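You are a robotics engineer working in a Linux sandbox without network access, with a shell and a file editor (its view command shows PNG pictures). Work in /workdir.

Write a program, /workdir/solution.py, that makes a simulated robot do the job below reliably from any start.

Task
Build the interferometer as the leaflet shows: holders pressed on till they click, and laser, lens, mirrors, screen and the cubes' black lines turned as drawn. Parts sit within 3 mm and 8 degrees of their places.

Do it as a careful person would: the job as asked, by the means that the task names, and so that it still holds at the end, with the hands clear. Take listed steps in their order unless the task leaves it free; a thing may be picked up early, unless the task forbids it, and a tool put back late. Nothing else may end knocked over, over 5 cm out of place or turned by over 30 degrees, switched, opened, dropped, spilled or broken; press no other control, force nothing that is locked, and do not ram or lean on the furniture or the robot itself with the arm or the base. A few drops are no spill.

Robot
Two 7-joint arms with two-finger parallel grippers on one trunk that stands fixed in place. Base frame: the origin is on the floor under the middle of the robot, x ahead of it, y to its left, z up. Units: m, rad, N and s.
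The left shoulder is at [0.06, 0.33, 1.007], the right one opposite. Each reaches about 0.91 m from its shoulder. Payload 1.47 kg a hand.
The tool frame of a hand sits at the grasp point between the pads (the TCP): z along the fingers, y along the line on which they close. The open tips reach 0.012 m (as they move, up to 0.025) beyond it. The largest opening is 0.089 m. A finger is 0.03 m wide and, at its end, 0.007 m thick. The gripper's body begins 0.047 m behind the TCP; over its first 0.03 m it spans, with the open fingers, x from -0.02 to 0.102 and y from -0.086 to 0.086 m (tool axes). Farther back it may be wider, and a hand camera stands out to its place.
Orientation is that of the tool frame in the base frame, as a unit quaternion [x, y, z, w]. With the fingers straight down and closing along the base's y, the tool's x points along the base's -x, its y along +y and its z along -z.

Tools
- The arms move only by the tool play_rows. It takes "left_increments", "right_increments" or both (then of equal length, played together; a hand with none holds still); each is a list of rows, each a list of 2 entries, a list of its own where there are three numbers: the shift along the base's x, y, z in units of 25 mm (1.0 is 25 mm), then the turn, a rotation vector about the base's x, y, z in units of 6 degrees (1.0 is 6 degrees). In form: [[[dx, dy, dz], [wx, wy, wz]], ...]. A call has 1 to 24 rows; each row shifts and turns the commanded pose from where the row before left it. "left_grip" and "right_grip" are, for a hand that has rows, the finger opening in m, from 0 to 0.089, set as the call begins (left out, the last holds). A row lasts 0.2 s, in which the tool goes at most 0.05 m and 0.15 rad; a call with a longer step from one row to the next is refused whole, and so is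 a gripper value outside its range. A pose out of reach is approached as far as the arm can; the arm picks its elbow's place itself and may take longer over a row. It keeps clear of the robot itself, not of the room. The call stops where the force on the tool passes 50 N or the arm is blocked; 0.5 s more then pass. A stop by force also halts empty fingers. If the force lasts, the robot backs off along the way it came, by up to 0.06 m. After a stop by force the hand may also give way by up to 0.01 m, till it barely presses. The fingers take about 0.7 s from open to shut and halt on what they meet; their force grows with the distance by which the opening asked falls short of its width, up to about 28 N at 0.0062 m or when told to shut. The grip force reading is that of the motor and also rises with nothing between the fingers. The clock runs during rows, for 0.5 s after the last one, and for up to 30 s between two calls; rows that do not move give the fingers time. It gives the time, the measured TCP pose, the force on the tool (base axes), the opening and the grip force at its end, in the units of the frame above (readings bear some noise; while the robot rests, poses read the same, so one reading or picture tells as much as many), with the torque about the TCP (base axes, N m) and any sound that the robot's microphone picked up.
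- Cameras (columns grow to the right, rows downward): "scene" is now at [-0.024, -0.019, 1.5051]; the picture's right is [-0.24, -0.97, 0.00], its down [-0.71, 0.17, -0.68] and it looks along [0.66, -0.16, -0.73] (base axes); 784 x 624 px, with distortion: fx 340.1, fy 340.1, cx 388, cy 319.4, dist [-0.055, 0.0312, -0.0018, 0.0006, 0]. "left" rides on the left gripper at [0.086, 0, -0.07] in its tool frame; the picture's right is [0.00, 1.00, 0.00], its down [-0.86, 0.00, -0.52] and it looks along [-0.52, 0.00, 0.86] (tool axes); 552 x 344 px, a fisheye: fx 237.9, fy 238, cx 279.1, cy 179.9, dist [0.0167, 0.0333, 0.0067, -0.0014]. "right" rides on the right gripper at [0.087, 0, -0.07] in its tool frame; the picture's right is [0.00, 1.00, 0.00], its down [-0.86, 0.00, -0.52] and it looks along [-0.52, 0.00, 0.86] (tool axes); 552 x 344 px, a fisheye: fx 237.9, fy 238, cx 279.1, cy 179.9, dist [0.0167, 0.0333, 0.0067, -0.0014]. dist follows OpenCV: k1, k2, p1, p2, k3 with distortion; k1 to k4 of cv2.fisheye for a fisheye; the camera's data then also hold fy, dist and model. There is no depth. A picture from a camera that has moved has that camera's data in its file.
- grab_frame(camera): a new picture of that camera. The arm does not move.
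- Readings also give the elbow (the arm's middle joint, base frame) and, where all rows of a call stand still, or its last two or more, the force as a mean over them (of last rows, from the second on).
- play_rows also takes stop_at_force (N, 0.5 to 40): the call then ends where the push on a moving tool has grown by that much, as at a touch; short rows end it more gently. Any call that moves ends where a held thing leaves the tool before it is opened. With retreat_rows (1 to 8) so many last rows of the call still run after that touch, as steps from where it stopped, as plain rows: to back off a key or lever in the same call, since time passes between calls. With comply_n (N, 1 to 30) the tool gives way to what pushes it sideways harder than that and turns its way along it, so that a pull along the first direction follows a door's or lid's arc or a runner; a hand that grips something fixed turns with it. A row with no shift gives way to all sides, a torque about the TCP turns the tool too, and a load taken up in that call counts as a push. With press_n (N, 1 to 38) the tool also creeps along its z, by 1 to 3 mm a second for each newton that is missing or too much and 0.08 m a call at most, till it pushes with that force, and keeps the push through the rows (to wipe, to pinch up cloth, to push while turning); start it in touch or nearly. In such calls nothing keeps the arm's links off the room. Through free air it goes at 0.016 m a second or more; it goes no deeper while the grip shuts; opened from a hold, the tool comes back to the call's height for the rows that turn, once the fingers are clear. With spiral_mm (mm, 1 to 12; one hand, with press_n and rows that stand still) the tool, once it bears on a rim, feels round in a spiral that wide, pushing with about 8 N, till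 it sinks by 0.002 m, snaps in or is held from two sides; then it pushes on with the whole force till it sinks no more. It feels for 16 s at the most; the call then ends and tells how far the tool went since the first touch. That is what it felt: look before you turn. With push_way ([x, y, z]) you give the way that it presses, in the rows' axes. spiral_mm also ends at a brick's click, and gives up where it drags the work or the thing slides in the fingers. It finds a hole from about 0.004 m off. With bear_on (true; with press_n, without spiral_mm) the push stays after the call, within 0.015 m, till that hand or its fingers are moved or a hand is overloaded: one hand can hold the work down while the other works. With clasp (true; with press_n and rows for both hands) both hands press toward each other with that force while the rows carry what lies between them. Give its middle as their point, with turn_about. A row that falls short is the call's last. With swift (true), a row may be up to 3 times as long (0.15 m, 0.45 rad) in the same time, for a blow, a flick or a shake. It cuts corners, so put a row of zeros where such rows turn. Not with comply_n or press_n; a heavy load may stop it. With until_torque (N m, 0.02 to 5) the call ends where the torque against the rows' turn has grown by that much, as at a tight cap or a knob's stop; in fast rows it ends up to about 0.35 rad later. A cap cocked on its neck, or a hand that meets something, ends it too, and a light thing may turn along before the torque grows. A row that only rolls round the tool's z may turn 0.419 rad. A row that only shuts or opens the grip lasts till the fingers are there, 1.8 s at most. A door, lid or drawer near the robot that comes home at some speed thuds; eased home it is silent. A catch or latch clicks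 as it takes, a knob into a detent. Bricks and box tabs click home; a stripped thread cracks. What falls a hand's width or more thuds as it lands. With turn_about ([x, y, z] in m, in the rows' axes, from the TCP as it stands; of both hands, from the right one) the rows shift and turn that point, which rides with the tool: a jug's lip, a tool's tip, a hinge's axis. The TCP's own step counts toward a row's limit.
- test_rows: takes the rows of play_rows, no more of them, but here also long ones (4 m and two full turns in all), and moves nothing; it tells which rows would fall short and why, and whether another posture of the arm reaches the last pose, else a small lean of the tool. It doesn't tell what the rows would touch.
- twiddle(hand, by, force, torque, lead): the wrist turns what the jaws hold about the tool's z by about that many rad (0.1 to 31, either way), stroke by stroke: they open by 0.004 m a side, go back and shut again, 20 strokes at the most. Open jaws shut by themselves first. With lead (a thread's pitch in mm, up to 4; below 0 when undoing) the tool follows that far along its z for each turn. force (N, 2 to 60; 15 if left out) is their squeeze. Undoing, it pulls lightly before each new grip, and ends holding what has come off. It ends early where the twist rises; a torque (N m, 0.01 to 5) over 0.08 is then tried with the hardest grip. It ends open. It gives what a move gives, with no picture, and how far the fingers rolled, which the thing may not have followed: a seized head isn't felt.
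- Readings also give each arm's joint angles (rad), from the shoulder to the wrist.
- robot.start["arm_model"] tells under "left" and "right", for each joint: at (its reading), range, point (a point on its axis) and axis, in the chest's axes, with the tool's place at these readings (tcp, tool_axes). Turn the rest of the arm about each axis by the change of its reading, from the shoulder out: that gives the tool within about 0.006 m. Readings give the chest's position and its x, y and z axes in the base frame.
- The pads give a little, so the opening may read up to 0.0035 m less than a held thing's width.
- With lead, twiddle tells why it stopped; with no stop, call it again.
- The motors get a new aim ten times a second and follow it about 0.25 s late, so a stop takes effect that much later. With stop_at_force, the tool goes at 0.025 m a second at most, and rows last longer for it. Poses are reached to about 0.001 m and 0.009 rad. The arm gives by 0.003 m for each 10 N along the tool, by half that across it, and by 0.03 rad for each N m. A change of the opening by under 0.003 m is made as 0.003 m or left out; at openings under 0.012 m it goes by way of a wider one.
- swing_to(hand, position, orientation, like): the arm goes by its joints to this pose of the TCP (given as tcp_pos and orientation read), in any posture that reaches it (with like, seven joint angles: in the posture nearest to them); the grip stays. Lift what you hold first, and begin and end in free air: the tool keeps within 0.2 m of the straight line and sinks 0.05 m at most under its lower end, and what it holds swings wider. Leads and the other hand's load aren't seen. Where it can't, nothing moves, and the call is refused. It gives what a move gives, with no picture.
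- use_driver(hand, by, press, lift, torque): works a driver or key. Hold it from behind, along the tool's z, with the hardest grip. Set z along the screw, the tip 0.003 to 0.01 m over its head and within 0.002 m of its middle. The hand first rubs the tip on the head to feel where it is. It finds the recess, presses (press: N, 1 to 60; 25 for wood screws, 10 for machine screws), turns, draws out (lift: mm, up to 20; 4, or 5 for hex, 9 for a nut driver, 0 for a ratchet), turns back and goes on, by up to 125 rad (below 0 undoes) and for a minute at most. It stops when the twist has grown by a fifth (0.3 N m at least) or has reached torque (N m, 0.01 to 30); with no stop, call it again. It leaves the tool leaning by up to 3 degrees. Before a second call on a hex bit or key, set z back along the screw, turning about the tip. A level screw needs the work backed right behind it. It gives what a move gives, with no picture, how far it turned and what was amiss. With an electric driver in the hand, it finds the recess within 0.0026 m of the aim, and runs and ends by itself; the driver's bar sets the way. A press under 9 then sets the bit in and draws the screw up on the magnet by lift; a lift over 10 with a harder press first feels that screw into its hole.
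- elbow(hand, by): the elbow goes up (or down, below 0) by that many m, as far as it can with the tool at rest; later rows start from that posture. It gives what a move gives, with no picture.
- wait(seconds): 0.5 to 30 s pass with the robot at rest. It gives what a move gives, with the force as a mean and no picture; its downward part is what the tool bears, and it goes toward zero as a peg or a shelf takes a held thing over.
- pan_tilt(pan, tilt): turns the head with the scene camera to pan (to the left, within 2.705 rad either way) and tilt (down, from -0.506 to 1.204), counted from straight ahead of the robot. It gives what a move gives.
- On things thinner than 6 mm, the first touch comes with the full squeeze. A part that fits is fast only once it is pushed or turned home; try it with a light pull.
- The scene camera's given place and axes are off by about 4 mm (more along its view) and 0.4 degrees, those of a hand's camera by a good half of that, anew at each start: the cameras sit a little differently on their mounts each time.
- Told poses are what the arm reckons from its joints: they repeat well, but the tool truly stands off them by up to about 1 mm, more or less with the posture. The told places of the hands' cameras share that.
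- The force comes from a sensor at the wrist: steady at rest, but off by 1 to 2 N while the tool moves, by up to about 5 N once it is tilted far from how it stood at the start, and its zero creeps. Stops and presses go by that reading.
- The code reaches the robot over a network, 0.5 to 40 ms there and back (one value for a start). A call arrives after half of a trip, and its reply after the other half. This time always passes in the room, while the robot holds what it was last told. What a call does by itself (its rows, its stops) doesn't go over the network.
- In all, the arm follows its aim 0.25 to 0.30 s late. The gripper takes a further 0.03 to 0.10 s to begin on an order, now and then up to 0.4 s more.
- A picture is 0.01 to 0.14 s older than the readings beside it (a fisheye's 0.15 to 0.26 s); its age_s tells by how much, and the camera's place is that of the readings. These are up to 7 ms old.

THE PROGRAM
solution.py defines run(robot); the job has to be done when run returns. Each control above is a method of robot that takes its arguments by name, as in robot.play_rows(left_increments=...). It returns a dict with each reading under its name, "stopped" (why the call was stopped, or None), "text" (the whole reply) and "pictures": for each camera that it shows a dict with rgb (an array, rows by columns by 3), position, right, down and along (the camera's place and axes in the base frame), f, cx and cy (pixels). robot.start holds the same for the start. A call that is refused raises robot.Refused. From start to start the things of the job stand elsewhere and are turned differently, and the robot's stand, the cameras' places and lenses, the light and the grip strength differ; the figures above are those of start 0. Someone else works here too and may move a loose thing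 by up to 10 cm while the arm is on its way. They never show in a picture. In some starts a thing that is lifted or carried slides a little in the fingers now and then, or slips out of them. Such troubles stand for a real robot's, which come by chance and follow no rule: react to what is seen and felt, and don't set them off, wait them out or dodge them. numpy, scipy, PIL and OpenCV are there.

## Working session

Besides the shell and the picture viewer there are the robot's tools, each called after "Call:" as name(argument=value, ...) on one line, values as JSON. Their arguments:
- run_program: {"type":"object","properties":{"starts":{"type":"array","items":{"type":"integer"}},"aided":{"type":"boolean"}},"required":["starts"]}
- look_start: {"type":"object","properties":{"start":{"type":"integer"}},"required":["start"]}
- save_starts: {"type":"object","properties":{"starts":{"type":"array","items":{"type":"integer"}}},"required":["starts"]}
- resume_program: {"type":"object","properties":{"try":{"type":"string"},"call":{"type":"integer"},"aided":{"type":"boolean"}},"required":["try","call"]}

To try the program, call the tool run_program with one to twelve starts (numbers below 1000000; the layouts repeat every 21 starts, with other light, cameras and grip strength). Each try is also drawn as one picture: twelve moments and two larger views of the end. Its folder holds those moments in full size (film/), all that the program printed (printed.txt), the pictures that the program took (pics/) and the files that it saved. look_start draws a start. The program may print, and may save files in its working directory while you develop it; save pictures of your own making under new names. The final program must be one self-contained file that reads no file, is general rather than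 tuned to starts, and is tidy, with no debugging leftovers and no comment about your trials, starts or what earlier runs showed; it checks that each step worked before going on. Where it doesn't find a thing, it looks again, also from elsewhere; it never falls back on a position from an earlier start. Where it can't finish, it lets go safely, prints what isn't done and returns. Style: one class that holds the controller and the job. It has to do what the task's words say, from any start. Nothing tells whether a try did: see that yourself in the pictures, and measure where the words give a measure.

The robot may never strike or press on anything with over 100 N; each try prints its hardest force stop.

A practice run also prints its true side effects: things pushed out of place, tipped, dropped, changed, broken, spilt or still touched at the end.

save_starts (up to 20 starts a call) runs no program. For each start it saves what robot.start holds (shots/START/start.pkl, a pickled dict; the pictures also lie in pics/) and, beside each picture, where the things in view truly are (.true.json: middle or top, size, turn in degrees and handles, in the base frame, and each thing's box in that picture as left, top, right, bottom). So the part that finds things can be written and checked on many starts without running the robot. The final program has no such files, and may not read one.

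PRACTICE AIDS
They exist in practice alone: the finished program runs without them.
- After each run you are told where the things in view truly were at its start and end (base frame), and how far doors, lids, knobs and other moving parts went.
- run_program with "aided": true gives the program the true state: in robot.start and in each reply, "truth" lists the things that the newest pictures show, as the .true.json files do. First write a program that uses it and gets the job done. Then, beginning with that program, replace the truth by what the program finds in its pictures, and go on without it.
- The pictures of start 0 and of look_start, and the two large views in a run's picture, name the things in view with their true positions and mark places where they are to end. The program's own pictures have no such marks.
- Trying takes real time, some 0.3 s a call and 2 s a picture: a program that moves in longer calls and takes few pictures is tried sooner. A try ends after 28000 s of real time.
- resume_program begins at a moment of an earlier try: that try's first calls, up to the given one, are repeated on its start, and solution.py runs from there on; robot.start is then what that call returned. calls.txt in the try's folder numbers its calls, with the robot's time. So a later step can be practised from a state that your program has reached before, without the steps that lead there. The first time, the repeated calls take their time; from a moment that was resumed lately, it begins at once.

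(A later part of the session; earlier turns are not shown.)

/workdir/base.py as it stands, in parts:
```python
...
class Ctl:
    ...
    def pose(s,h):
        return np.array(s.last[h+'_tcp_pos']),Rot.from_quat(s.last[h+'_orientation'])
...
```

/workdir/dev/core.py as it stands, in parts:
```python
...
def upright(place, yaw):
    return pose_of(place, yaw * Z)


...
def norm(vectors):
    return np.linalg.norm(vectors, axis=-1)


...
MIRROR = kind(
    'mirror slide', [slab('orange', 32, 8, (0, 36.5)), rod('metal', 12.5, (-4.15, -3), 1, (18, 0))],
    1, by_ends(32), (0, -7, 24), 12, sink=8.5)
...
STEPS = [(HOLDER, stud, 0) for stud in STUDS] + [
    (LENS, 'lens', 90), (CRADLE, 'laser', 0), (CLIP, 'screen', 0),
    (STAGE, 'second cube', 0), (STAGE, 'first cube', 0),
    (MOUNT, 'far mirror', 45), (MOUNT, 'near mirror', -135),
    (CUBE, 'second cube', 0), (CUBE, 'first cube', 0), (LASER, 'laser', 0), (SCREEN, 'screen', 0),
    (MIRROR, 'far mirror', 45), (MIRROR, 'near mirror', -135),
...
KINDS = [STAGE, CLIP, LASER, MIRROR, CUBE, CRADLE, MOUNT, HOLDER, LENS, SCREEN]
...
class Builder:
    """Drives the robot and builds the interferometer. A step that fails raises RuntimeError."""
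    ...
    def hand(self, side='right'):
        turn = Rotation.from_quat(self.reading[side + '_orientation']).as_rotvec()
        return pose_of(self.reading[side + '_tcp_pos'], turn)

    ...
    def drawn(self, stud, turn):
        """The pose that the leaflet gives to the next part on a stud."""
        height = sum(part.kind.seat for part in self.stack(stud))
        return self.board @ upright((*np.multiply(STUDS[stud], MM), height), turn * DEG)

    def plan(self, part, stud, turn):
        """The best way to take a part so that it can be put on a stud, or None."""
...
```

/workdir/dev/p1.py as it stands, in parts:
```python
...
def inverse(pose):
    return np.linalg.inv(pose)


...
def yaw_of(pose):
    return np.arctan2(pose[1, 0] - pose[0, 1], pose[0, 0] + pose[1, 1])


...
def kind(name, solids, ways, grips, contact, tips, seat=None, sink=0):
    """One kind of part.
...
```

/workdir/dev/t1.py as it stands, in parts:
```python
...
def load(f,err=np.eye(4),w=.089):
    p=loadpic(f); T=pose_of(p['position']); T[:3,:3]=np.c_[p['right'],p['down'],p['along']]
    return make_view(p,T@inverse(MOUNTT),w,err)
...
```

```bash
cd /workdir && cat dev/p3.py
```

```text
# ---------------------------------------------------------------- the job

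REST = [[0.0, 0.0, 0.0], [0.0, 0.0, 0.0]]
PLAY = 14 * MM  # how much wider than a part the fingers open
CAMERA = np.array([0.087, 0, -0.07])


class Builder:
    """Drives the robot and builds the interferometer. A step that fails raises RuntimeError."""

    def __init__(self, robot):
        self.robot = robot
        self.reading = robot.start
        self.shoulder = np.add(robot.start['arm_model']['right']['point'][1],
                               robot.start['chest position'])
        self.aim = self.hand()
        self.tare = np.zeros(3)
        self.mount_error = np.eye(4)
        self.board = self.bench = self.bench_level = self.leaflet = None
        self.parts = []
        self.held = self.grip = None

    # ------------------------------------------------------------ moving

    def hand(self, side='right'):
        turn = Rotation.from_quat(self.reading[side + '_orientation']).as_rotvec()
        return pose_of(self.reading[side + '_tcp_pos'], turn)

    def force(self):
        return np.array(self.reading['right_force']) - self.tare

    def bearing(self, place):
        return np.arctan2(*(place - self.shoulder)[1::-1])

    def move(self, *goals, stride=0.04, opening=None, touch=None, rests=1):
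        """Takes the hand through some poses. Tells whether it got there without a stop."""
        rows = []
        for goal in goals:
            ahead = self.bearing((self.aim[:3, 3] + goal[:3, 3]) / 2)
            rows += rows_between(self.aim, goal, stride, ahead) + [REST]
            self.aim = goal
        rows = rows[:-1] + [REST] * rests
        options = {} if opening is None else {'right_grip': float(min(opening, 0.089))}
        if touch:
            options['stop_at_force'] = touch
        for first in range(0, len(rows), 24):
            self.reading = self.robot.play_rows(right_increments=rows[first:first + 24], **options)
            if self.reading['stopped']:
                self.aim = self.hand()
                return False
        return True

    def go(self, *goals, **how):
        """A move through free air, which has to arrive."""
        if not self.move(*goals, **how):
            raise RuntimeError(self.reading['stopped'])
        self.tare = np.array(self.reading['right_force'])
        error = inverse(self.aim) @ self.hand()
        self.aim = self.aim @ pose_of(error[:3, 3] / 2, turn_of(error) / 2)

    def go_exactly(self, goal, **how):
        for _ in range(3):
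            self.go(goal, **how)
            error = inverse(goal) @ self.hand()
            if norm(error[:3, 3]) < 0.8 * MM and norm(turn_of(error)) < 0.45 * DEG:
                return

    def set_fingers(self, opening):
        self.reading = self.robot.play_rows(
            right_increments=[REST] * 3, right_grip=float(min(opening, 0.089)))

    def others(self, part=None):
        return [other for other in self.parts if other is not part and other is not self.held]

    def headroom(self, part=None):
        """The height over which nothing stands."""
        return points_of(self.others(part))[:, 2].max(initial=self.bench_level + 0.085) + 0.015

    def raised(self, hand, lowest):
        """A pose over the hand's at which something, now at the height `lowest`, clears all."""
        return shifted(hand, max(0, self.headroom() - lowest) * Z)

    def travel(self, goal, **how):
        """Up, across and down to a pose, with the fingers and what they hold above all things."""
        def clear(hand):
            points = put(hand, corners_of(hand_boxes(0.03)[2]))
            if self.held:
                points = np.vstack([points, put(hand @ self.grip, self.held.kind.edges[:, :3])])
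            return self.raised(hand, points[:, 2].min())

        stops = [pose for pose, end in ((clear(self.aim), self.aim), (clear(goal), goal))
                 if pose[2, 3] > end[2, 3] + MM]
        self.go(*stops, goal, **how)

    # ------------------------------------------------------------ looking

    def look(self):
        picture = self.robot.grab_frame(camera='right')['pictures']['right']
        return make_view(picture, self.hand(), self.reading['right_width'], self.mount_error)

    def look_at(self, place, distance=0.27, swing=0.0):
        """A view of a place from above, with the hand turned by `swing` from straight ahead."""
        hands = []
        for lean in np.arange(10, 46, 5) * DEG:
            hand = hand_pose(place, self.bearing(place) + swing, lean)
            hands.append(hand @ pose_of(-CAMERA - distance * unit(np.array([-0.3, 0, 0.95]))))
        costs = [min(strain(self.shoulder, hand), 99) + 0.05 * i for i, hand in enumerate(hands)]
        self.travel(hands[np.argmin(costs)], opening=0.089, rests=3)
        return self.look()

    def on_board(self, x, y, z=0.0):
        return put(self.board, np.array([x, y, z]))

    def track_board(self, view):
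        """Takes the board's pose, and so that of all that stands on it, from a view."""
        board = fit_board(view, self.board)
        if board is None:
            raise RuntimeError('the board is not where it was')
        self.set_board(board)

    def set_board(self, board):
        for part in self.parts:
            if part.stud:
                part.pose = board @ inverse(self.board) @ part.pose
        self.board = board

    def find_board(self):
        """Finds the board from high above. Gives the view that shows it."""
        for y in (-0.27, -0.1, -0.42):
            hand = hand_pose((0.66, y, 1.05), 0, 20 * DEG)
            if self.board is None:
                self.reading = self.robot.swing_to(
                    hand='right', position=hand[:3, 3].tolist(), like=[0, 0, 0, 1.6, 0, 1.3, 0],
                    orientation=Rotation.from_matrix(hand[:3, :3]).as_quat().tolist())
                self.aim = self.hand()
                self.go(hand, rests=2)
            else:
                self.travel(hand, rests=3)
            view = self.look()
            rough = search_board(view, (self.bench_level or BENCH_HEIGHT) + BOARD_THICKNESS)
            board = fit_board(view, rough, (9 * MM, 7 * MM, 5 * MM))
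            if board is not None:
                self.set_board(upright(board[:3, 3], yaw_of(board)))
                self.bench_level = self.bench_level or board[2, 3] - BOARD_THICKNESS
                return view
        raise RuntimeError('the board was not found')

    def calibrate(self):
        """Measures how the camera sits on the hand, by the board's dots and a touch of its top."""
        views = [self.find_board()]
        for swing in (-100, 100, 0):
            hand = hand_pose(self.on_board(0, -0.05, 0.16), yaw_of(self.board) + (90 + swing) * DEG)
            self.go(hand, rests=3)
            views.append(self.look())
        sightings = [(view, fit_board(view, self.board)) for view in views]
        sightings = [(view, board) for view, board in sightings if board is not None]
        self.board = fit_mount(sightings, self.board)[1]
        top = shifted(hand, (self.board[2, 3] + tip_length(0.02) - hand[2, 3]) * Z)
        self.go(shifted(top, 0.008 * Z), opening=0.02)
        missed = self.move(shifted(top, -0.008 * Z), stride=0.002, touch=3)
        felt = None if missed else self.hand()[2, 3] - tip_length(0.02)
        self.mount_error, self.board = fit_mount(sightings, self.board, felt)
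        self.bench_level = self.board[2, 3] - BOARD_THICKNESS
        for view in views:
            view.pose = view.told @ self.mount_error
        return views

    def is_table(self, place):
        """Whether a place lies on the table's top and beside the board."""
        inside = cv2.pointPolygonTest(self.bench, tuple(map(float, place[:2])), True) > 0.008
        return inside and (np.abs(put(inverse(self.board), place)[:2]) > BOARD_SIZE / 2).any()

    def search(self, model, views, near=None):
        """Adds what the views show of a kind's missing parts, maybe only near some places."""
        def allowed(place):
            return self.is_table(place) and (not near or norm((near - place)[:, :2]).min() < 0.13)

        missing = (sum(step[0] is model for step in STEPS)
                   - sum(part.kind is model for part in self.parts))
        if missing:
            floor = self.bench_level + (RACK_FLOOR if model in RACKED else 0)
            found = search_parts(model, views, floor, self.parts, allowed)[:missing]
            self.parts += found

    def survey(self, views=(), swing=0.0):
        """Looks over the table around the board for all parts that aren't known."""
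        views = list(views) + [
            self.look_at(self.on_board(x, y), swing=swing)
            for x, y in ((-0.25, 0.02), (-0.03, -0.15), (0.28, -0.08), (0.24, 0.1))]
        if self.bench is None:
            self.bench = bench_outline(views, self.bench_level)
            self.leaflet = leaflet_points(views, self.board, self.bench_level)
        for model in KINDS:
            mirrors = [p.pose[:3, 3] for p in self.parts if p.kind is MIRROR and not p.stud]
            self.search(model, views, mirrors if model is SCREEN else None)

    # ------------------------------------------------------------ planning

    def stack(self, stud):
        """What stands on a stud, from the holder up."""
        return sorted((p for p in self.parts if p.stud == stud), key=lambda p: p.pose[2, 3])

    def drawn(self, stud, turn):
        """The pose that the leaflet gives to the next part on a stud."""
        height = sum(part.kind.seat for part in self.stack(stud))
        return self.board @ upright((*np.multiply(STUDS[stud], MM), height), turn * DEG)

    def plan(self, part, stud, turn):
        """The best way to take a part so that it can be put on a stud, or None."""
        model, below = part.kind, self.stack(stud)
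        around = np.vstack([self.leaflet, points_of(
            [other for other in self.others(part) if other.stud != stud])])
        rim = np.linspace(-1, 1, 61)[:, None, None] * np.array([X, X, Y, Y]) + [Y, -Y, X, -X]
        edge = put(self.board, rim.reshape(-1, 3) * [*BOARD_SIZE / 2, 0])

        def cost(pose, hand, width, own):
            hand = pose @ hand
            effort = max(strain(self.shoulder, h) for h in (hand, self.raised(hand, pose[2, 3])))
            if effort == np.inf or clearance(hand, width, own) < 0.8 * MM:
                return np.inf
            gap = min(clearance(hand, width + PLAY, around),
                      clearance(hand, width + PLAY, edge) + 4 * MM)
            return np.inf if gap < 2 * MM else effort + (max(0, 12 * MM - gap) / (4 * MM)) ** 2

        count = model.ways or 12
        spins = np.arange(count) * 360 / count
        goals = spun(self.drawn(stud, turn), spins)
        start, best = upright(part.pose[:3, 3], yaw_of(part.pose)), Record(cost=np.inf)
        for lean in np.arange(0, 46, 2.5) * DEG:
            for heading, width in model.grips:
                hand, total = grasp(model, heading, width, lean), lean / (8 * DEG)
                if total < best.cost:
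                    total += cost(start, hand, width, np.zeros((0, 3)))
                for spin, goal in zip(spins, goals):
                    if total < best.cost:
                        whole = total + cost(goal, hand, width, points_of(below[1:]))
                        if whole < best.cost:
                            best = Record(cost=whole, hand=hand, width=width, turn=turn + spin)
        return best if best.cost < np.inf else None

    # ------------------------------------------------------------ handling

    def above(self, part, hand, width):
        """The pose over a grasp in which the fingers just clear the part."""
        tips = put(hand, corners_of(hand_boxes(width)[2]))[:, 2].min()
        return shifted(hand, (part.pose[2, 3] + part.kind.height + 0.018 - tips) * Z)

    def approach(self, part, stud, turn):
        """Brings the open hand over a part and measures it there. Gives the plan for it."""
        for _ in range(4):
            plan = self.plan(part, stud, turn)
            if plan is None:
                raise RuntimeError('there is no way to take it')
            start = upright(part.pose[:3, 3], yaw_of(part.pose))
            self.travel(self.above(part, start @ plan.hand, plan.width),
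                        opening=plan.width + PLAY, rests=3)
            view = self.look()
            spread = (6, 6, 0.5, 2, 0.5, 8) if part.kind is MOUNT else STANDING
            guesses = spun(start, (0, 180) if part.kind is MIRROR else (0,))
            score, pose = max((locate(part.kind, guess, [view], self.others(part), 0.008, 10, spread)
                               for guess in guesses), key=lambda match: match[0])
            if score < LIKE:
                raise RuntimeError('it is not where it was')
            part.pose = pose if part.kind.ways else upright(pose[:3, 3], yaw_of(start))
            change = inverse(start) @ part.pose
            if norm(change[:3, 3]) < 4 * MM and abs(yaw_of(change)) < 6 * DEG:
                return plan
        raise RuntimeError('it keeps moving')

    def take(self, part, plan):
        """Grips a part that lies under the open hand, and draws it up."""
        middle = put(part.pose, part.kind.contact)
        hand = upright(middle, yaw_of(part.pose)) @ pose_of(-part.kind.contact) @ plan.hand
        self.go_exactly(shifted(self.above(part, hand, plan.width), -0.012 * Z))
        if not self.move(hand, stride=0.005, touch=6):
            raise RuntimeError('the fingers met something')
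        self.go_exactly(hand)
        before = self.hand()
        self.set_fingers(plan.width - 0.01)
        if abs(self.reading['right_width'] - plan.width + 0.5 * MM) > 2.5 * MM:
            raise RuntimeError('the grip is not as wide as the part')
        self.held, self.grip = part, inverse(before) @ part.pose
        self.grip = shifted(self.grip, -put(self.grip, part.kind.contact)[1] * Y)
        part.stud = None
        self.go(shifted(hand, (part.kind.sink + 0.002) * Z), stride=0.008)

    def measure_grip(self, view):
        """Measures how the held part sits between the fingers."""
        model, expected = self.held.kind, view.hand @ self.grip
        axes, views = view.hand[:3, :3], [aimed(view, [], expected[:3, 3])]
        pivot = pose_of(put(expected, model.contact))
        poses = [pivot @ pose_of(turn=angle * DEG * axes[:, 1]) @ inverse(pivot) @ expected
                 for angle in range(-12, 13, 3)]
        slid = best_match(model, poses, views, 0.008, axes.T[::2])[1]
        slid = fit_part(model, slid, views, (4, 0.3, 4, 0.3, 5, 1), axes)
        kept = fit_part(model, expected, views, (0.7, 0.3, 0.7, 0.3, 0.7, 1), axes)
        scores = [likeness(model, pose, views)[0] for pose in (kept, slid)]
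        if max(scores) < LIKE:
            raise RuntimeError('it does not sit in the fingers as it should')
        self.grip = inverse(view.hand) @ (slid if scores[1] > scores[0] + 0.04 else kept)

    def press(self, home, limit, click):
        """Lowers the held part to where the hand is at `home`, and presses it there.

        The arm gives under load and would push outward, so each step leans toward the shoulder
        and follows the sideways force.
        """
        down = -Z - 0.3 * unit((home[:3, 3] - self.shoulder) * [1, 1, 0])
        for _ in range(30):
            force, short = self.force(), self.hand()[2, 3] - home[2, 3]
            if 'snap' in self.reading['text'] or (not click and short < 2 * MM and force[2] > 6):
                return
            if force[2] > limit or short < -0.015:
                break
            if force[2] < 2 and short > 3 * MM:
                self.move(shifted(self.aim, -(short + MM) * Z), stride=0.004, touch=4)
            else:
                step = (5 * MM if force[2] < 25 else 3 * MM) * down
                self.move(shifted(self.aim, step + 0.15 * MM * force * [1, 1, 0]), stride=0.003)
        raise RuntimeError('it does not go home')

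    def ease(self):
        """Takes the push off the hand, which stays where it is."""
        for _ in range(3):
            if norm(self.force()) > 3:
                self.move(self.hand(), stride=0.006)

    def fit(self, stud, plan):
        """Carries the held part over a stud, seats it there and lets go."""
        part, model = self.held, self.held.kind

        def seat():
            goal, below = self.drawn(stud, plan.turn), self.stack(stud)
            if len(below) < 2:
                return goal
            post = below[-1]
            return upright(put(post.pose, post.kind.seat * Z), yaw_of(goal) + post.askew)

        def hand_for(pose, height):
            level = upright(pose[:3, 3] + height * Z, yaw_of(pose))
            return level @ inverse(self.grip)

        self.travel(hand_for(seat(), model.sink + 0.022), stride=0.03, rests=3)
        view = self.look()
        self.track_board(view)
        self.measure_grip(view)
        self.go_exactly(hand_for(seat(), model.sink + 0.004), stride=0.01)
        self.press(hand_for(seat(), 0), 43 if model is HOLDER else 18, model is HOLDER)
        self.ease()
        goal = self.drawn(stud, plan.turn)
        twist = wrap(yaw_of(goal) - yaw_of(seat()))
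        if abs(twist) > 1.5 * DEG:
            axis = pose_of(goal[:3, 3])
            self.move(axis @ upright((0, 0, 0), twist) @ inverse(axis) @ self.aim)
        self.set_fingers(plan.width + PLAY)
        self.held, part.pose = None, goal
        self.aim = self.hand()
        self.go(self.above(part, self.aim, plan.width), stride=0.012, rests=3)

    def check(self, part, stud, turn):
        """Measures a part that was put on a stud, and books it there if it sits as drawn."""
        view = self.look()
        self.track_board(view)
        goal = self.drawn(stud, turn)
        score, part.pose = locate(part.kind, goal, [view], self.others(part), 0.004, 10,
                                  (0.7, 0.7, 3, 0.5, 0.5, 8))
        error = inverse(goal) @ part.pose
        part.askew = yaw_of(error) if part.kind.ways else 0.0
        if score < LIKE or norm(error[:3, 3]) > 2.5 * MM or abs(part.askew) > 5 * DEG:
            raise RuntimeError('it does not sit as drawn')
        part.stud = stud

    def build(self, model, stud, turn):
        """One entry of the leaflet."""
        loose = [part for part in self.parts if part.kind is model and not part.stud]
        plans = [(self.plan(part, stud, turn), part) for part in loose]
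        part = max((part for plan, part in plans if plan),
                   key=lambda part: norm(part.pose[:2, 3] - self.shoulder[:2]))
        plan = self.approach(part, stud, turn)
        self.take(part, plan)
        self.fit(stud, plan)
        self.check(part, stud, plan.turn)

    def run(self):
        parked = hand_pose((0.36, 0.42, 1.1), np.pi)
        self.reading = self.robot.play_rows(
            left_increments=rows_between(self.hand('left'), parked, 0.04, np.pi))
        self.survey(self.calibrate())
        for model, stud, turn in STEPS:
            self.build(model, stud, turn)
        self.look_at(self.on_board(0, -0.02), 0.33)


def run(robot):
    Builder(robot).run()
```

```bash
cd /workdir && ls dev v runs | head -150 && cat dev/t7.py && cat dev/t1.py
```

```text
dev:
colours.py
core.py
p1.py
p2.py
p2b.py
p3.py
t1.py
t2.py
t3.py
t4.py
t5.py
t6.py
t7.py

runs:
002_start0
003_start19
004_start19
005_start5
006_start5
007_start21
007_start22
007_start23
007_start24
007_start25
007_start26
007_start27
007_start28
007_start29
007_start30
007_start31
007_start32

v:
a.png
b.png
c.png
l1.png
l2.png
lay21.pkl
lay22.pkl
lay23.pkl
lay24.pkl
lay25.pkl
lay26.pkl
lay27.pkl
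lay28.pkl
lay29.pkl
lay30.pkl
lay31.pkl
lay32.pkl
o1.txt
o2.txt
s21.png
s22.png
s23.png
s24.png
s25.png
s26.png
s27.png
s28.png
s29.png
s30.png
s31.png
s32.png
sheet.png
sheet0.png
sheet1.png
sheet2.png
sheet3.png
import sys,glob,json,time,pickle; sys.path[:0]=['/workdir','/workdir/dev']
from core import *
from t1 import load
import t1
t1.make_view=make_view
NAMES={'laser module':LASER,'beam splitter cube':CUBE,'mirror slide':MIRROR,'viewing screen':SCREEN,'screen clip':CLIP,'cube table':STAGE,'laser cradle':CRADLE,'lens post':LENS,'kinematic mount':MOUNT,'click-on post holder':HOLDER}
if __name__=='__main__':
  for s in map(int,sys.argv[1:]):
    V,b0,e,B,n=t1.calib(s); t0=time.time()
    b=Builder(Record(start=pickle.load(open('shots/0/start.pkl','rb')))); b.board=B; b.bench_level=B[2,3]-BOARD_THICKNESS
    b.bench=bench_outline(V,b.bench_level); b.leaflet=leaflet_points(V,B,b.bench_level)
    for model in KINDS:
        mirrors=[p.pose[:3,3] for p in b.parts if p.kind is MIRROR]
        b.search(model,V,mirrors if model is SCREEN else None)
    tr=[t for t in json.load(open(f'shots/{s-21}/pics/000_scene.true.json'))['things'] if t['name'] in NAMES]
    out=[]
    for f in b.parts:
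        k=f.kind;p=f.pose
        if k is HOLDER: continue
        t=min([t for t in tr if NAMES[t['name']] is k],key=lambda t:norm(p[:2,3]-t['centre'][:2]))
        d=(put(p,np.array({MOUNT.name:(0,8.5,0),LASER.name:(5,0,0)}.get(k.name,(0,0,0)))*MM)[:2]-t['centre'][:2])/MM; a=wrap(yaw_of(p)/DEG-t['yaw'],360/max(k.ways,1))
        if norm(d)>2.5 or abs(a)>2.5: out.append(k.name+'(%.0f,%.0f,%.0f)'%(*d,a))
    print(s,len(b.parts),'%.0fs'%(time.time()-t0),'min score %.2f'%min(p.score for p in b.parts),out,put(inverse(B),b.leaflet[[0,49]]).round(3)[:,:2].tolist(),flush=True)
    pickle.dump(dict(board=B,level=b.bench_level,bench=b.bench,leaflet=b.leaflet,parts=[(p.kind.name,p.pose) for p in b.parts]),open(f'v/lay{s}.pkl','wb'))
import sys,glob,json,time; sys.path[:0]=['/workdir','/workdir/dev']
from p1 import *
from base import loadpic
MOUNTT=np.eye(4); MOUNTT[:3,3]=[.087,0,-.07]; a=np.radians(31); MOUNTT[:3,:3]=np.c_[[0,1,0],[-np.cos(a),0,-np.sin(a)],[-np.sin(a),0,np.cos(a)]]
def load(f,err=np.eye(4),w=.089):
    p=loadpic(f); T=pose_of(p['position']); T[:3,:3]=np.c_[p['right'],p['down'],p['along']]
    return make_view(p,T@inverse(MOUNTT),w,err)
def calib(s):
    V=[load(f) for f in sorted(glob.glob(f'runs/007_start{s}/pics/*right.png'))[1:]]
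    b0=search_board(V[0],.7573); b=fit_board(V[0],b0,(9*MM,7*MM,5*MM))
    S=[(v,fit_board(v,b)) for v in V]; S=[x for x in S if x[1] is not None]
    e,B=fit_mount(S,upright(b[:3,3],yaw_of(b)))
    for v in V: v.pose=v.told@e
    return V,b0,e,B,len(S)
if __name__=='__main__':
  for s in range(21,33):
    t=time.time(); V,b0,e,B,n=calib(s)
    tr=json.load(open(f'shots/{s-21}/pics/000_scene.true.json'))['things'][0]
    print(s,n,tr['centre'],tr['yaw'],'rough',(b0[:2,3]-B[:2,3]).round(3),round((yaw_of(b0)-yaw_of(B))/DEG,1),'B',B[:3,3].round(4),round(yaw_of(B)/DEG,2),'e',(e[:3,3]/MM).round(1),(turn_of(e)/DEG).round(2),'%.1fs'%(time.time()-t))
    print('    ',*[(len(find_dots(v,b,5*MM)[0]),((b[:3,3]-B[:3,3])/MM).round(1).tolist()) if (b:=fit_board(v,B)) is not None else None for v in V])
```

View /workdir/start0/pics/000_scene.png

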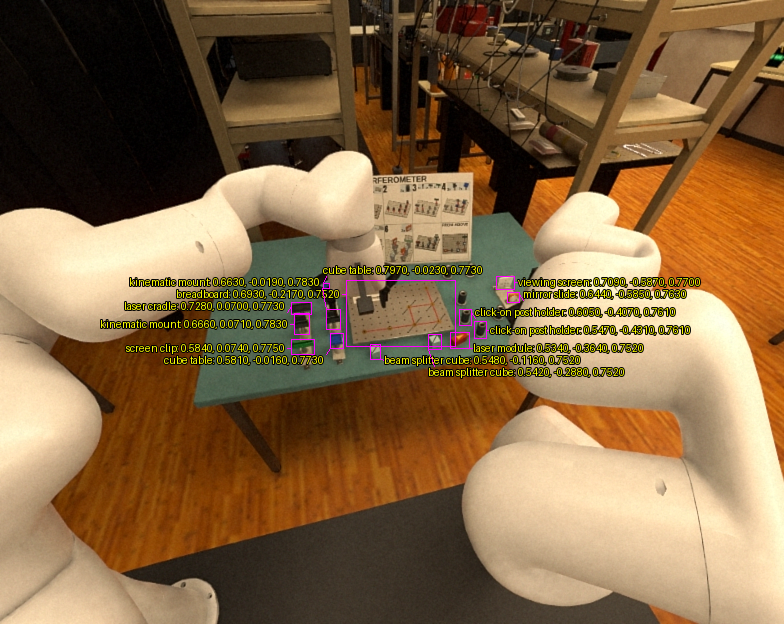

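```bash
cd /workdir && cat > dev/t8.py <<'EOF'
import sys,time,pickle; sys.path[:0]=['/workdir','/workdir/dev']
from core import *
K={k.name:k for k in KINDS}
def builder(s):
    d=pickle.load(open(f'v/lay{s}.pkl','rb'))
    b=Builder(Record(start=pickle.load(open(f'shots/{s-21}/start.pkl','rb'))))
    b.board,b.bench_level,b.bench,b.leaflet=d['board'],d['level'],d['bench'],d['leaflet']
    b.parts=[Record(kind=K[n],pose=p,score=1,stud=None,askew=0) for n,p in d['parts']]
    for p in b.parts:
        if p.kind is MIRROR and p.pose[0,1]<0: p.pose=p.pose@upright((0,0,0),np.pi)
    return b
if __name__=='__main__':
  for s in map(int,sys.argv[1:]):
    b=builder(s); t0=time.time(); out=[]
    for model,stud,turn in STEPS:
        loose=[p for p in b.parts if p.kind is model and not p.stud]
        plans=[(b.plan(p,stud,turn),p) for p in loose]
        ok=[(pl,p) for pl,p in plans if pl]
        if not ok:
            out.append(model.name[:6]+':NONE'); pl,p=Record(turn=turn),loose[0]
        else:
            pl,p=max(ok,key=lambda x:norm(x[1].pose[:2,3]-b.shoulder[:2]))
            out.append('%s:%.0f/%.1f'%(model.name[:4],np.degrees(np.arccos(-pl.hand[2,2])),pl.cost))
        p.pose=b.drawn(stud,pl.turn); p.stud=stud
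    print(s,b.board[:2,3].round(2),'%.0fs'%(time.time()-t0),*out,flush=True)
EOF
export OMP_NUM_THREADS=1 OPENBLAS_NUM_THREADS=1; (python3 dev/t8.py 21 22 23 24 25 26 > v/o1.txt & python3 dev/t8.py 27 28 29 30 31 32 > v/o2.txt; wait); cat v/o1.txt v/o2.txt
```

```text
21 [ 0.69 -0.22] 10s hold:18/2.5 hold:18/2.3 hold:0/0.0 hold:0/0.1 hold:0/0.0 hold:0/0.0 hold:0/0.0 lens:15/2.2 lase:28/6.3 scre:5/0.8 cube:30/4.5 cube:0/0.2 kine:13/1.7 kine:5/9.0 beam:23/9.6 beam:25/7.4 lase:45/10.0 scre:5/0.6 mirr:0/0.1 mirr:0/0.6
22 [ 0.73 -0.16] 13s hold:20/2.5 hold:8/1.0 hold:8/0.9 hold:0/0.0 hold:0/0.0 hold:0/0.0 hold:0/0.1 lens:20/2.8 lase:32/6.3 scre:15/2.1 cube:38/5.3 cube:0/0.2 kine:18/2.3 kine:20/8.1 beam:0/0.5 beam:25/4.4 lase:45/6.7 scre:15/1.9 mirr:2/0.4 mirr:0/0.7
23 [ 0.7  -0.24] 9s hold:25/3.3 hold:5/0.7 hold:0/0.0 hold:0/0.0 hold:0/0.0 hold:0/0.0 hold:0/0.0 lens:15/2.3 lase:30/7.2 scre:10/1.3 cube:32/4.6 cube:0/0.3 kine:15/2.0 kine:2/0.9 beam:0/6.8 beam:0/0.8 laser:NONE scre:10/1.3 mirr:0/0.1 mirr:0/0.6
24 [ 0.74 -0.15] 13s hold:20/2.6 hold:18/2.2 hold:2/0.4 hold:0/0.0 hold:0/0.1 hold:0/0.0 hold:0/0.0 lens:23/3.3 lase:32/9.1 scre:20/2.7 cube:5/0.7 cube:40/6.3 kine:23/3.0 kine:10/1.9 beam:20/2.8 beam:18/5.2 laser:NONE scre:20/2.5 mirr:5/0.7 mirr:0/0.6
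25 [ 0.74 -0.28] 10s hold:15/1.9 hold:0/0.0 hold:0/0.0 hold:0/0.0 hold:0/0.0 hold:0/0.0 hold:0/0.0 lens:13/1.8 lase:25/6.0 scre:18/2.3 cube:30/4.9 cube:0/0.2 kine:10/1.4 kine:0/0.6 beam:0/2.5 beam:0/0.6 laser:NONE scre:15/2.1 mirr:0/0.1 mirr:0/0.6
26 [ 0.67 -0.31] 5s hold:10/1.3 hold:0/0.3 hold:0/0.0 hold:0/0.0 hold:0/0.0 hold:0/0.0 hold:0/0.0 lens:2/0.5 lase:15/4.4 scre:0/0.1 cube:20/2.9 cube:0/0.2 kine:0/0.3 kine:0/2.0 beam:0/0.3 beam:0/0.8 laser:NONE scre:0/0.0 mirr:0/0.1 mirr:0/0.6
27 [ 0.73 -0.19] 15s hold:28/3.6 hold:8/1.0 hold:0/0.1 hold:0/0.0 hold:0/0.0 hold:0/0.0 hold:0/0.0 lens:18/2.5 lase:30/7.0 scre:15/2.0 cube:35/5.5 cube:0/0.2 kine:15/2.0 kine:2/2.0 beam:0/0.6 beam:0/1.3 lase:0/0.8 scre:15/1.9 mirr:0/0.1 mirr:0/0.6
28 [ 0.74 -0.17] 14s hold:25/3.2 hold:15/2.0 hold:5/0.6 hold:0/0.0 hold:0/0.0 hold:0/0.0 hold:0/0.2 lens:18/2.6 lase:30/5.5 scre:18/2.3 cube:35/5.2 cube:0/0.2 kine:15/2.2 kine:10/2.1 beam:0/0.4 beam:0/0.9 lase:45/12.0 scre:15/2.0 mirr:2/0.4 mirr:0/0.7
29 [ 0.74 -0.24] 12s hold:28/3.7 hold:10/1.3 hold:0/0.0 hold:0/0.1 hold:0/0.1 hold:0/0.0 hold:0/0.0 lens:13/2.0 lase:25/6.6 scre:20/2.6 cube:30/5.0 cube:0/0.3 kine:10/1.6 kine:0/0.5 beam:2/0.9 beam:32/7.0 lase:0/0.5 scre:20/2.5 mirr:2/0.4 mirr:0/0.5
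30 [ 0.63 -0.32] 5s hold:20/2.7 hold:0/0.0 hold:0/0.0 hold:0/0.0 hold:0/0.0 hold:0/0.0 hold:0/0.0 lens:0/0.2 lase:13/4.3 scre:0/0.1 cube:15/2.5 cube:0/0.2 kine:0/0.1 kine:8/1.8 beam:18/9.2 beam s:NONE laser:NONE scre:0/0.0 mirr:0/0.1 mirr:0/0.6
31 [ 0.69 -0.27] 7s hold:10/1.3 hold:0/0.0 hold:0/0.0 hold:0/0.1 hold:0/0.1 hold:0/0.0 hold:0/0.0 lens:10/1.7 lase:23/6.1 scre:5/0.7 cube:28/3.9 cube:0/0.2 kine:10/1.4 kine:0/1.2 beam:18/6.4 beam:32/10.4 lase:0/2.1 scre:5/0.6 mirr:0/0.1 mirr:0/0.6
32 [ 0.67 -0.32] 4s hold:5/0.6 hold:0/0.0 hold:0/0.0 hold:0/0.0 hold:0/0.0 hold:0/0.0 hold:0/0.0 lens:2/0.8 lase:15/4.3 scre:2/0.4 cube:20/2.9 cube:0/0.2 kine:0/0.2 kine:0/1.9 beam:32/5.3 beam:0/0.8 laser:NONE scre:0/0.1 mirr:0/0.1 mirr:0/0.6
```

```bash
cd /workdir && cat > dev/t9.py <<'EOF'
from t8 import *
for s in range(21,33):
    b=builder(s)
    out=[]
    for p in b.parts:
        if p.kind in (LASER,CUBE):
            q=inverse(b.board)@p.pose; out.append('%s(%.0f,%.0f,%.0f)'%(p.kind.name[:4],q[0,3]/MM,q[1,3]/MM,yaw_of(q)/DEG))
    print(s,'yaw %.0f'%(yaw_of(b.board)/DEG),*out)
import json
for s in range(20):
    tr=json.load(open(f'shots/{s}/pics/000_scene.true.json'))['things']
    B=[t for t in tr if t['name']=='breadboard'][0]; Bp=upright(B['centre'],B['yaw']*DEG); out=[]
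    for t in tr:
        if t['name'] in('laser module','beam splitter cube'):
            q=inverse(Bp)@upright(t['centre'],t['yaw']*DEG); out.append('%s(%.0f,%.0f,%.0f)'%(t['name'][:4],q[0,3]/MM,q[1,3]/MM,yaw_of(q)/DEG))
    print(s,B['centre'][:2],B['yaw'],*out)
EOF
cd dev && python3 - <<'EOF'
import os; os.chdir('/workdir'); import sys; sys.path.insert(0,'dev'); exec(open('dev/t9.py').read())
EOF
```

```text
21 yaw -93 lase(151,-151,23) beam(-92,-148,9) beam(79,-144,10)
22 yaw -93 lase(129,-159,-3) beam(60,-162,179) beam(-51,-185,37)
23 yaw -90 lase(79,-162,4) beam(-104,-153,-3) beam(-57,-160,177)
24 yaw -86 lase(72,-149,-8) beam(-87,-151,146) beam(-28,-174,15)
25 yaw -94 lase(104,-141,-0) beam(-19,-150,157) beam(56,-194,21)
26 yaw -103 lase(86,-170,4) beam(3,-157,176) beam(-127,-187,177)
27 yaw -88 lase(57,-188,-21) beam(-89,-180,162) beam(-20,-184,30)
28 yaw -96 lase(139,-168,12) beam(-68,-196,32) beam(36,-174,13)
29 yaw -86 lase(62,-198,17) beam(0,-168,6) beam(-148,-171,157)
30 yaw -104 lase(87,-176,4) beam(-44,-162,13) beam(21,-167,180)
31 yaw -96 lase(101,-177,21) beam(5,-156,12) beam(-77,-172,6)
32 yaw -101 lase(48,-156,7) beam(-76,-161,31) beam(-25,-186,177)
0 [0.693, -0.217] -93.0 lase(155,-151,22) beam(-93,-150,9) beam(79,-147,9)
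1 [0.734, -0.159] -93.0 lase(133,-158,-2) beam(-50,-186,37) beam(61,-162,-1)
2 [0.705, -0.244] -90.0 lase(84,-163,4) beam(-104,-154,-3) beam(-57,-161,-4)
3 [0.742, -0.148] -86.0 lase(79,-150,-7) beam(-86,-153,-34) beam(-26,-176,15)
4 [0.743, -0.281] -94.0 lase(106,-144,-0) beam(-21,-152,-24) beam(55,-196,20)
5 [0.671, -0.311] -103.0 lase(91,-170,4) beam(-127,-188,-3) beam(2,-157,-4)
6 [0.727, -0.193] -88.0 lase(62,-191,-20) beam(-88,-181,-18) beam(-19,-185,30)
7 [0.746, -0.167] -96.0 lase(142,-168,12) beam(-69,-196,31) beam(35,-175,12)
8 [0.741, -0.235] -86.0 lase(68,-197,17) beam(-146,-174,-23) beam(1,-169,6)
9 [0.636, -0.323] -104.0 lase(92,-176,4) beam(-44,-163,13) beam(21,-168,-1)
10 [0.694, -0.273] -96.0 lase(105,-177,21) beam(-77,-174,6) beam(5,-158,12)
11 [0.677, -0.326] -101.0 lase(54,-158,7) beam(-75,-164,32) beam(-24,-189,-3)
12 [0.665, -0.341] -109.0 lase(89,-153,1) beam(-57,-186,32) beam(26,-173,-6)
13 [0.748, -0.202] -94.0 lase(117,-155,2) beam(-72,-184,12) beam(31,-207,-1)
14 [0.742, -0.25] -98.0 lase(65,-188,-27) beam(-141,-207,27) beam(0,-160,1)
15 [0.702, -0.244] -103.0 lase(118,-174,-13) beam(-49,-180,7) beam(52,-175,30)
16 [0.691, -0.275] -100.0 lase(88,-170,4) beam(-112,-190,-7) beam(-30,-170,21)
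17 [0.705, -0.262] -100.0 lase(75,-171,-1) beam(-102,-167,4) beam(-24,-209,-8)
18 [0.719, -0.187] -97.0 lase(109,-172,42) beam(-103,-205,-6) beam(25,-192,33)
19 [0.638, -0.353] -108.0 lase(56,-149,6) beam(-61,-171,-12) beam(-17,-177,9)
```

```bash
cd /workdir && ls runs/006_start5 runs/006_start5/film runs/006_start5/pics runs/003_start19/pics runs/002_start0/pics runs/004_start19/pics | head -220 | tr '\n' ' '; python3 -c "
import pickle
s=pickle.load(open('shots/0/start.pkl','rb')); import pprint; pprint.pprint(s['arm_model']['right'])"
```

```text
runs/002_start0/pics: 000_left.json 000_left.png 000_right.json 000_right.png 000_scene.json 000_scene.png 002_scene.json 002_scene.png 004_scene.json 004_scene.png 006_right.json 006_right.png 009_right.json 009_right.png  runs/003_start19/pics: 000_left.json 000_left.png 000_right.json 000_right.png 000_scene.json 000_scene.png 007_right.json 007_right.png 011_right.json 011_right.png 014_right.json 014_right.png 017_right.json 017_right.png 021_right.json 021_right.png 024_right.json 024_right.png 027_right.json 027_right.png 031_right.json 031_right.png  runs/004_start19/pics: 000_left.json 000_left.png 000_right.json 000_right.png 000_scene.json 000_scene.png 008_right.json 008_right.png 012_right.json 012_right.png 015_right.json 015_right.png 019_right.json 019_right.png 022_right.json 022_right.png 025_right.json 025_right.png 029_right.json 029_right.png 032_right.json 032_right.png  runs/006_start5: calls.txt film film.png pics printed.txt solution.py  runs/006_start5/film: 00_0s.png 01_8s.png 02_15s.png 03_26s.png 04_32s.png 05_37s.png 06_43s.png 07_48s.png 08_55s.png 09_65s.png 10_72s.png 11_76s.png  runs/006_start5/pics: 000_left.json 000_left.png 000_right.json 000_right.png 000_scene.json 000_scene.png 005_right.json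 005_right.png 011_right.json 011_right.png 013_right.json 013_right.png 017_right.json 017_right.png 020_right.json 020_right.png 022_right.json 022_right.png 025_right.json 025_right.png 031_right.json 031_right.png 036_right.json 036_right.png 038_right.json 038_right.png 041_right.json 041_right.png 047_right.json 047_right.png 049_right.json 049_right.png 051_right.json 051_right.png 053_right.json 053_right.png 059_right.json 059_right.png 063_right.json 063_right.png 068_right.json 068_right.png 070_right.json 070_right.png 073_right.json 073_right.png 077_right.json 077_right.png {'at': [-1.11771, -0.78487, 0.64734, 2.49582, 0.45623, 1.34966, 2.40297],
 'axis': [[0.0, 0.0, 1.0],
          [0.8991, 0.4378, 0.0],
          [-0.3094, 0.6354, 0.7075],
          [0.5303, 0.7328, -0.4263],
          [0.7221, -0.6539, -0.2258],
          [0.6718, 0.7407, 0.0033],
          [-0.0026, 0.0068, -1.0]],
 'point': [[0.06, -0.33, 0.0],
           [0.06, -0.33, 0.0],
           [-0.0307, -0.1438, 0.2073],
           [0.0108, -0.1566, 0.2369],
           [0.2925, -0.366, 0.2274],
           [0.2925, -0.366, 0.2274],
           [0.3486, -0.4164, 0.1299]],
 'range': [[-3.05433, 3.05433],
           [-2.02458, 2.05949],
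           [-3.05433, 3.05433],
           [-0.05236, 3.15905],
           [-3.05433, 3.05433],
           [-1.65806, 3.10669],
           [-3.05433, 3.05433]],
 'slides': [False, False, False, False, False, False, False],
 'tcp': [0.3482, -0.4153, -0.0198],
 'tool_axes': [[-1.0, -0.002, 0.0026],
               [-0.002, 1.0, 0.0068],
               [-0.0026, 0.0068, -1.0]]}
```

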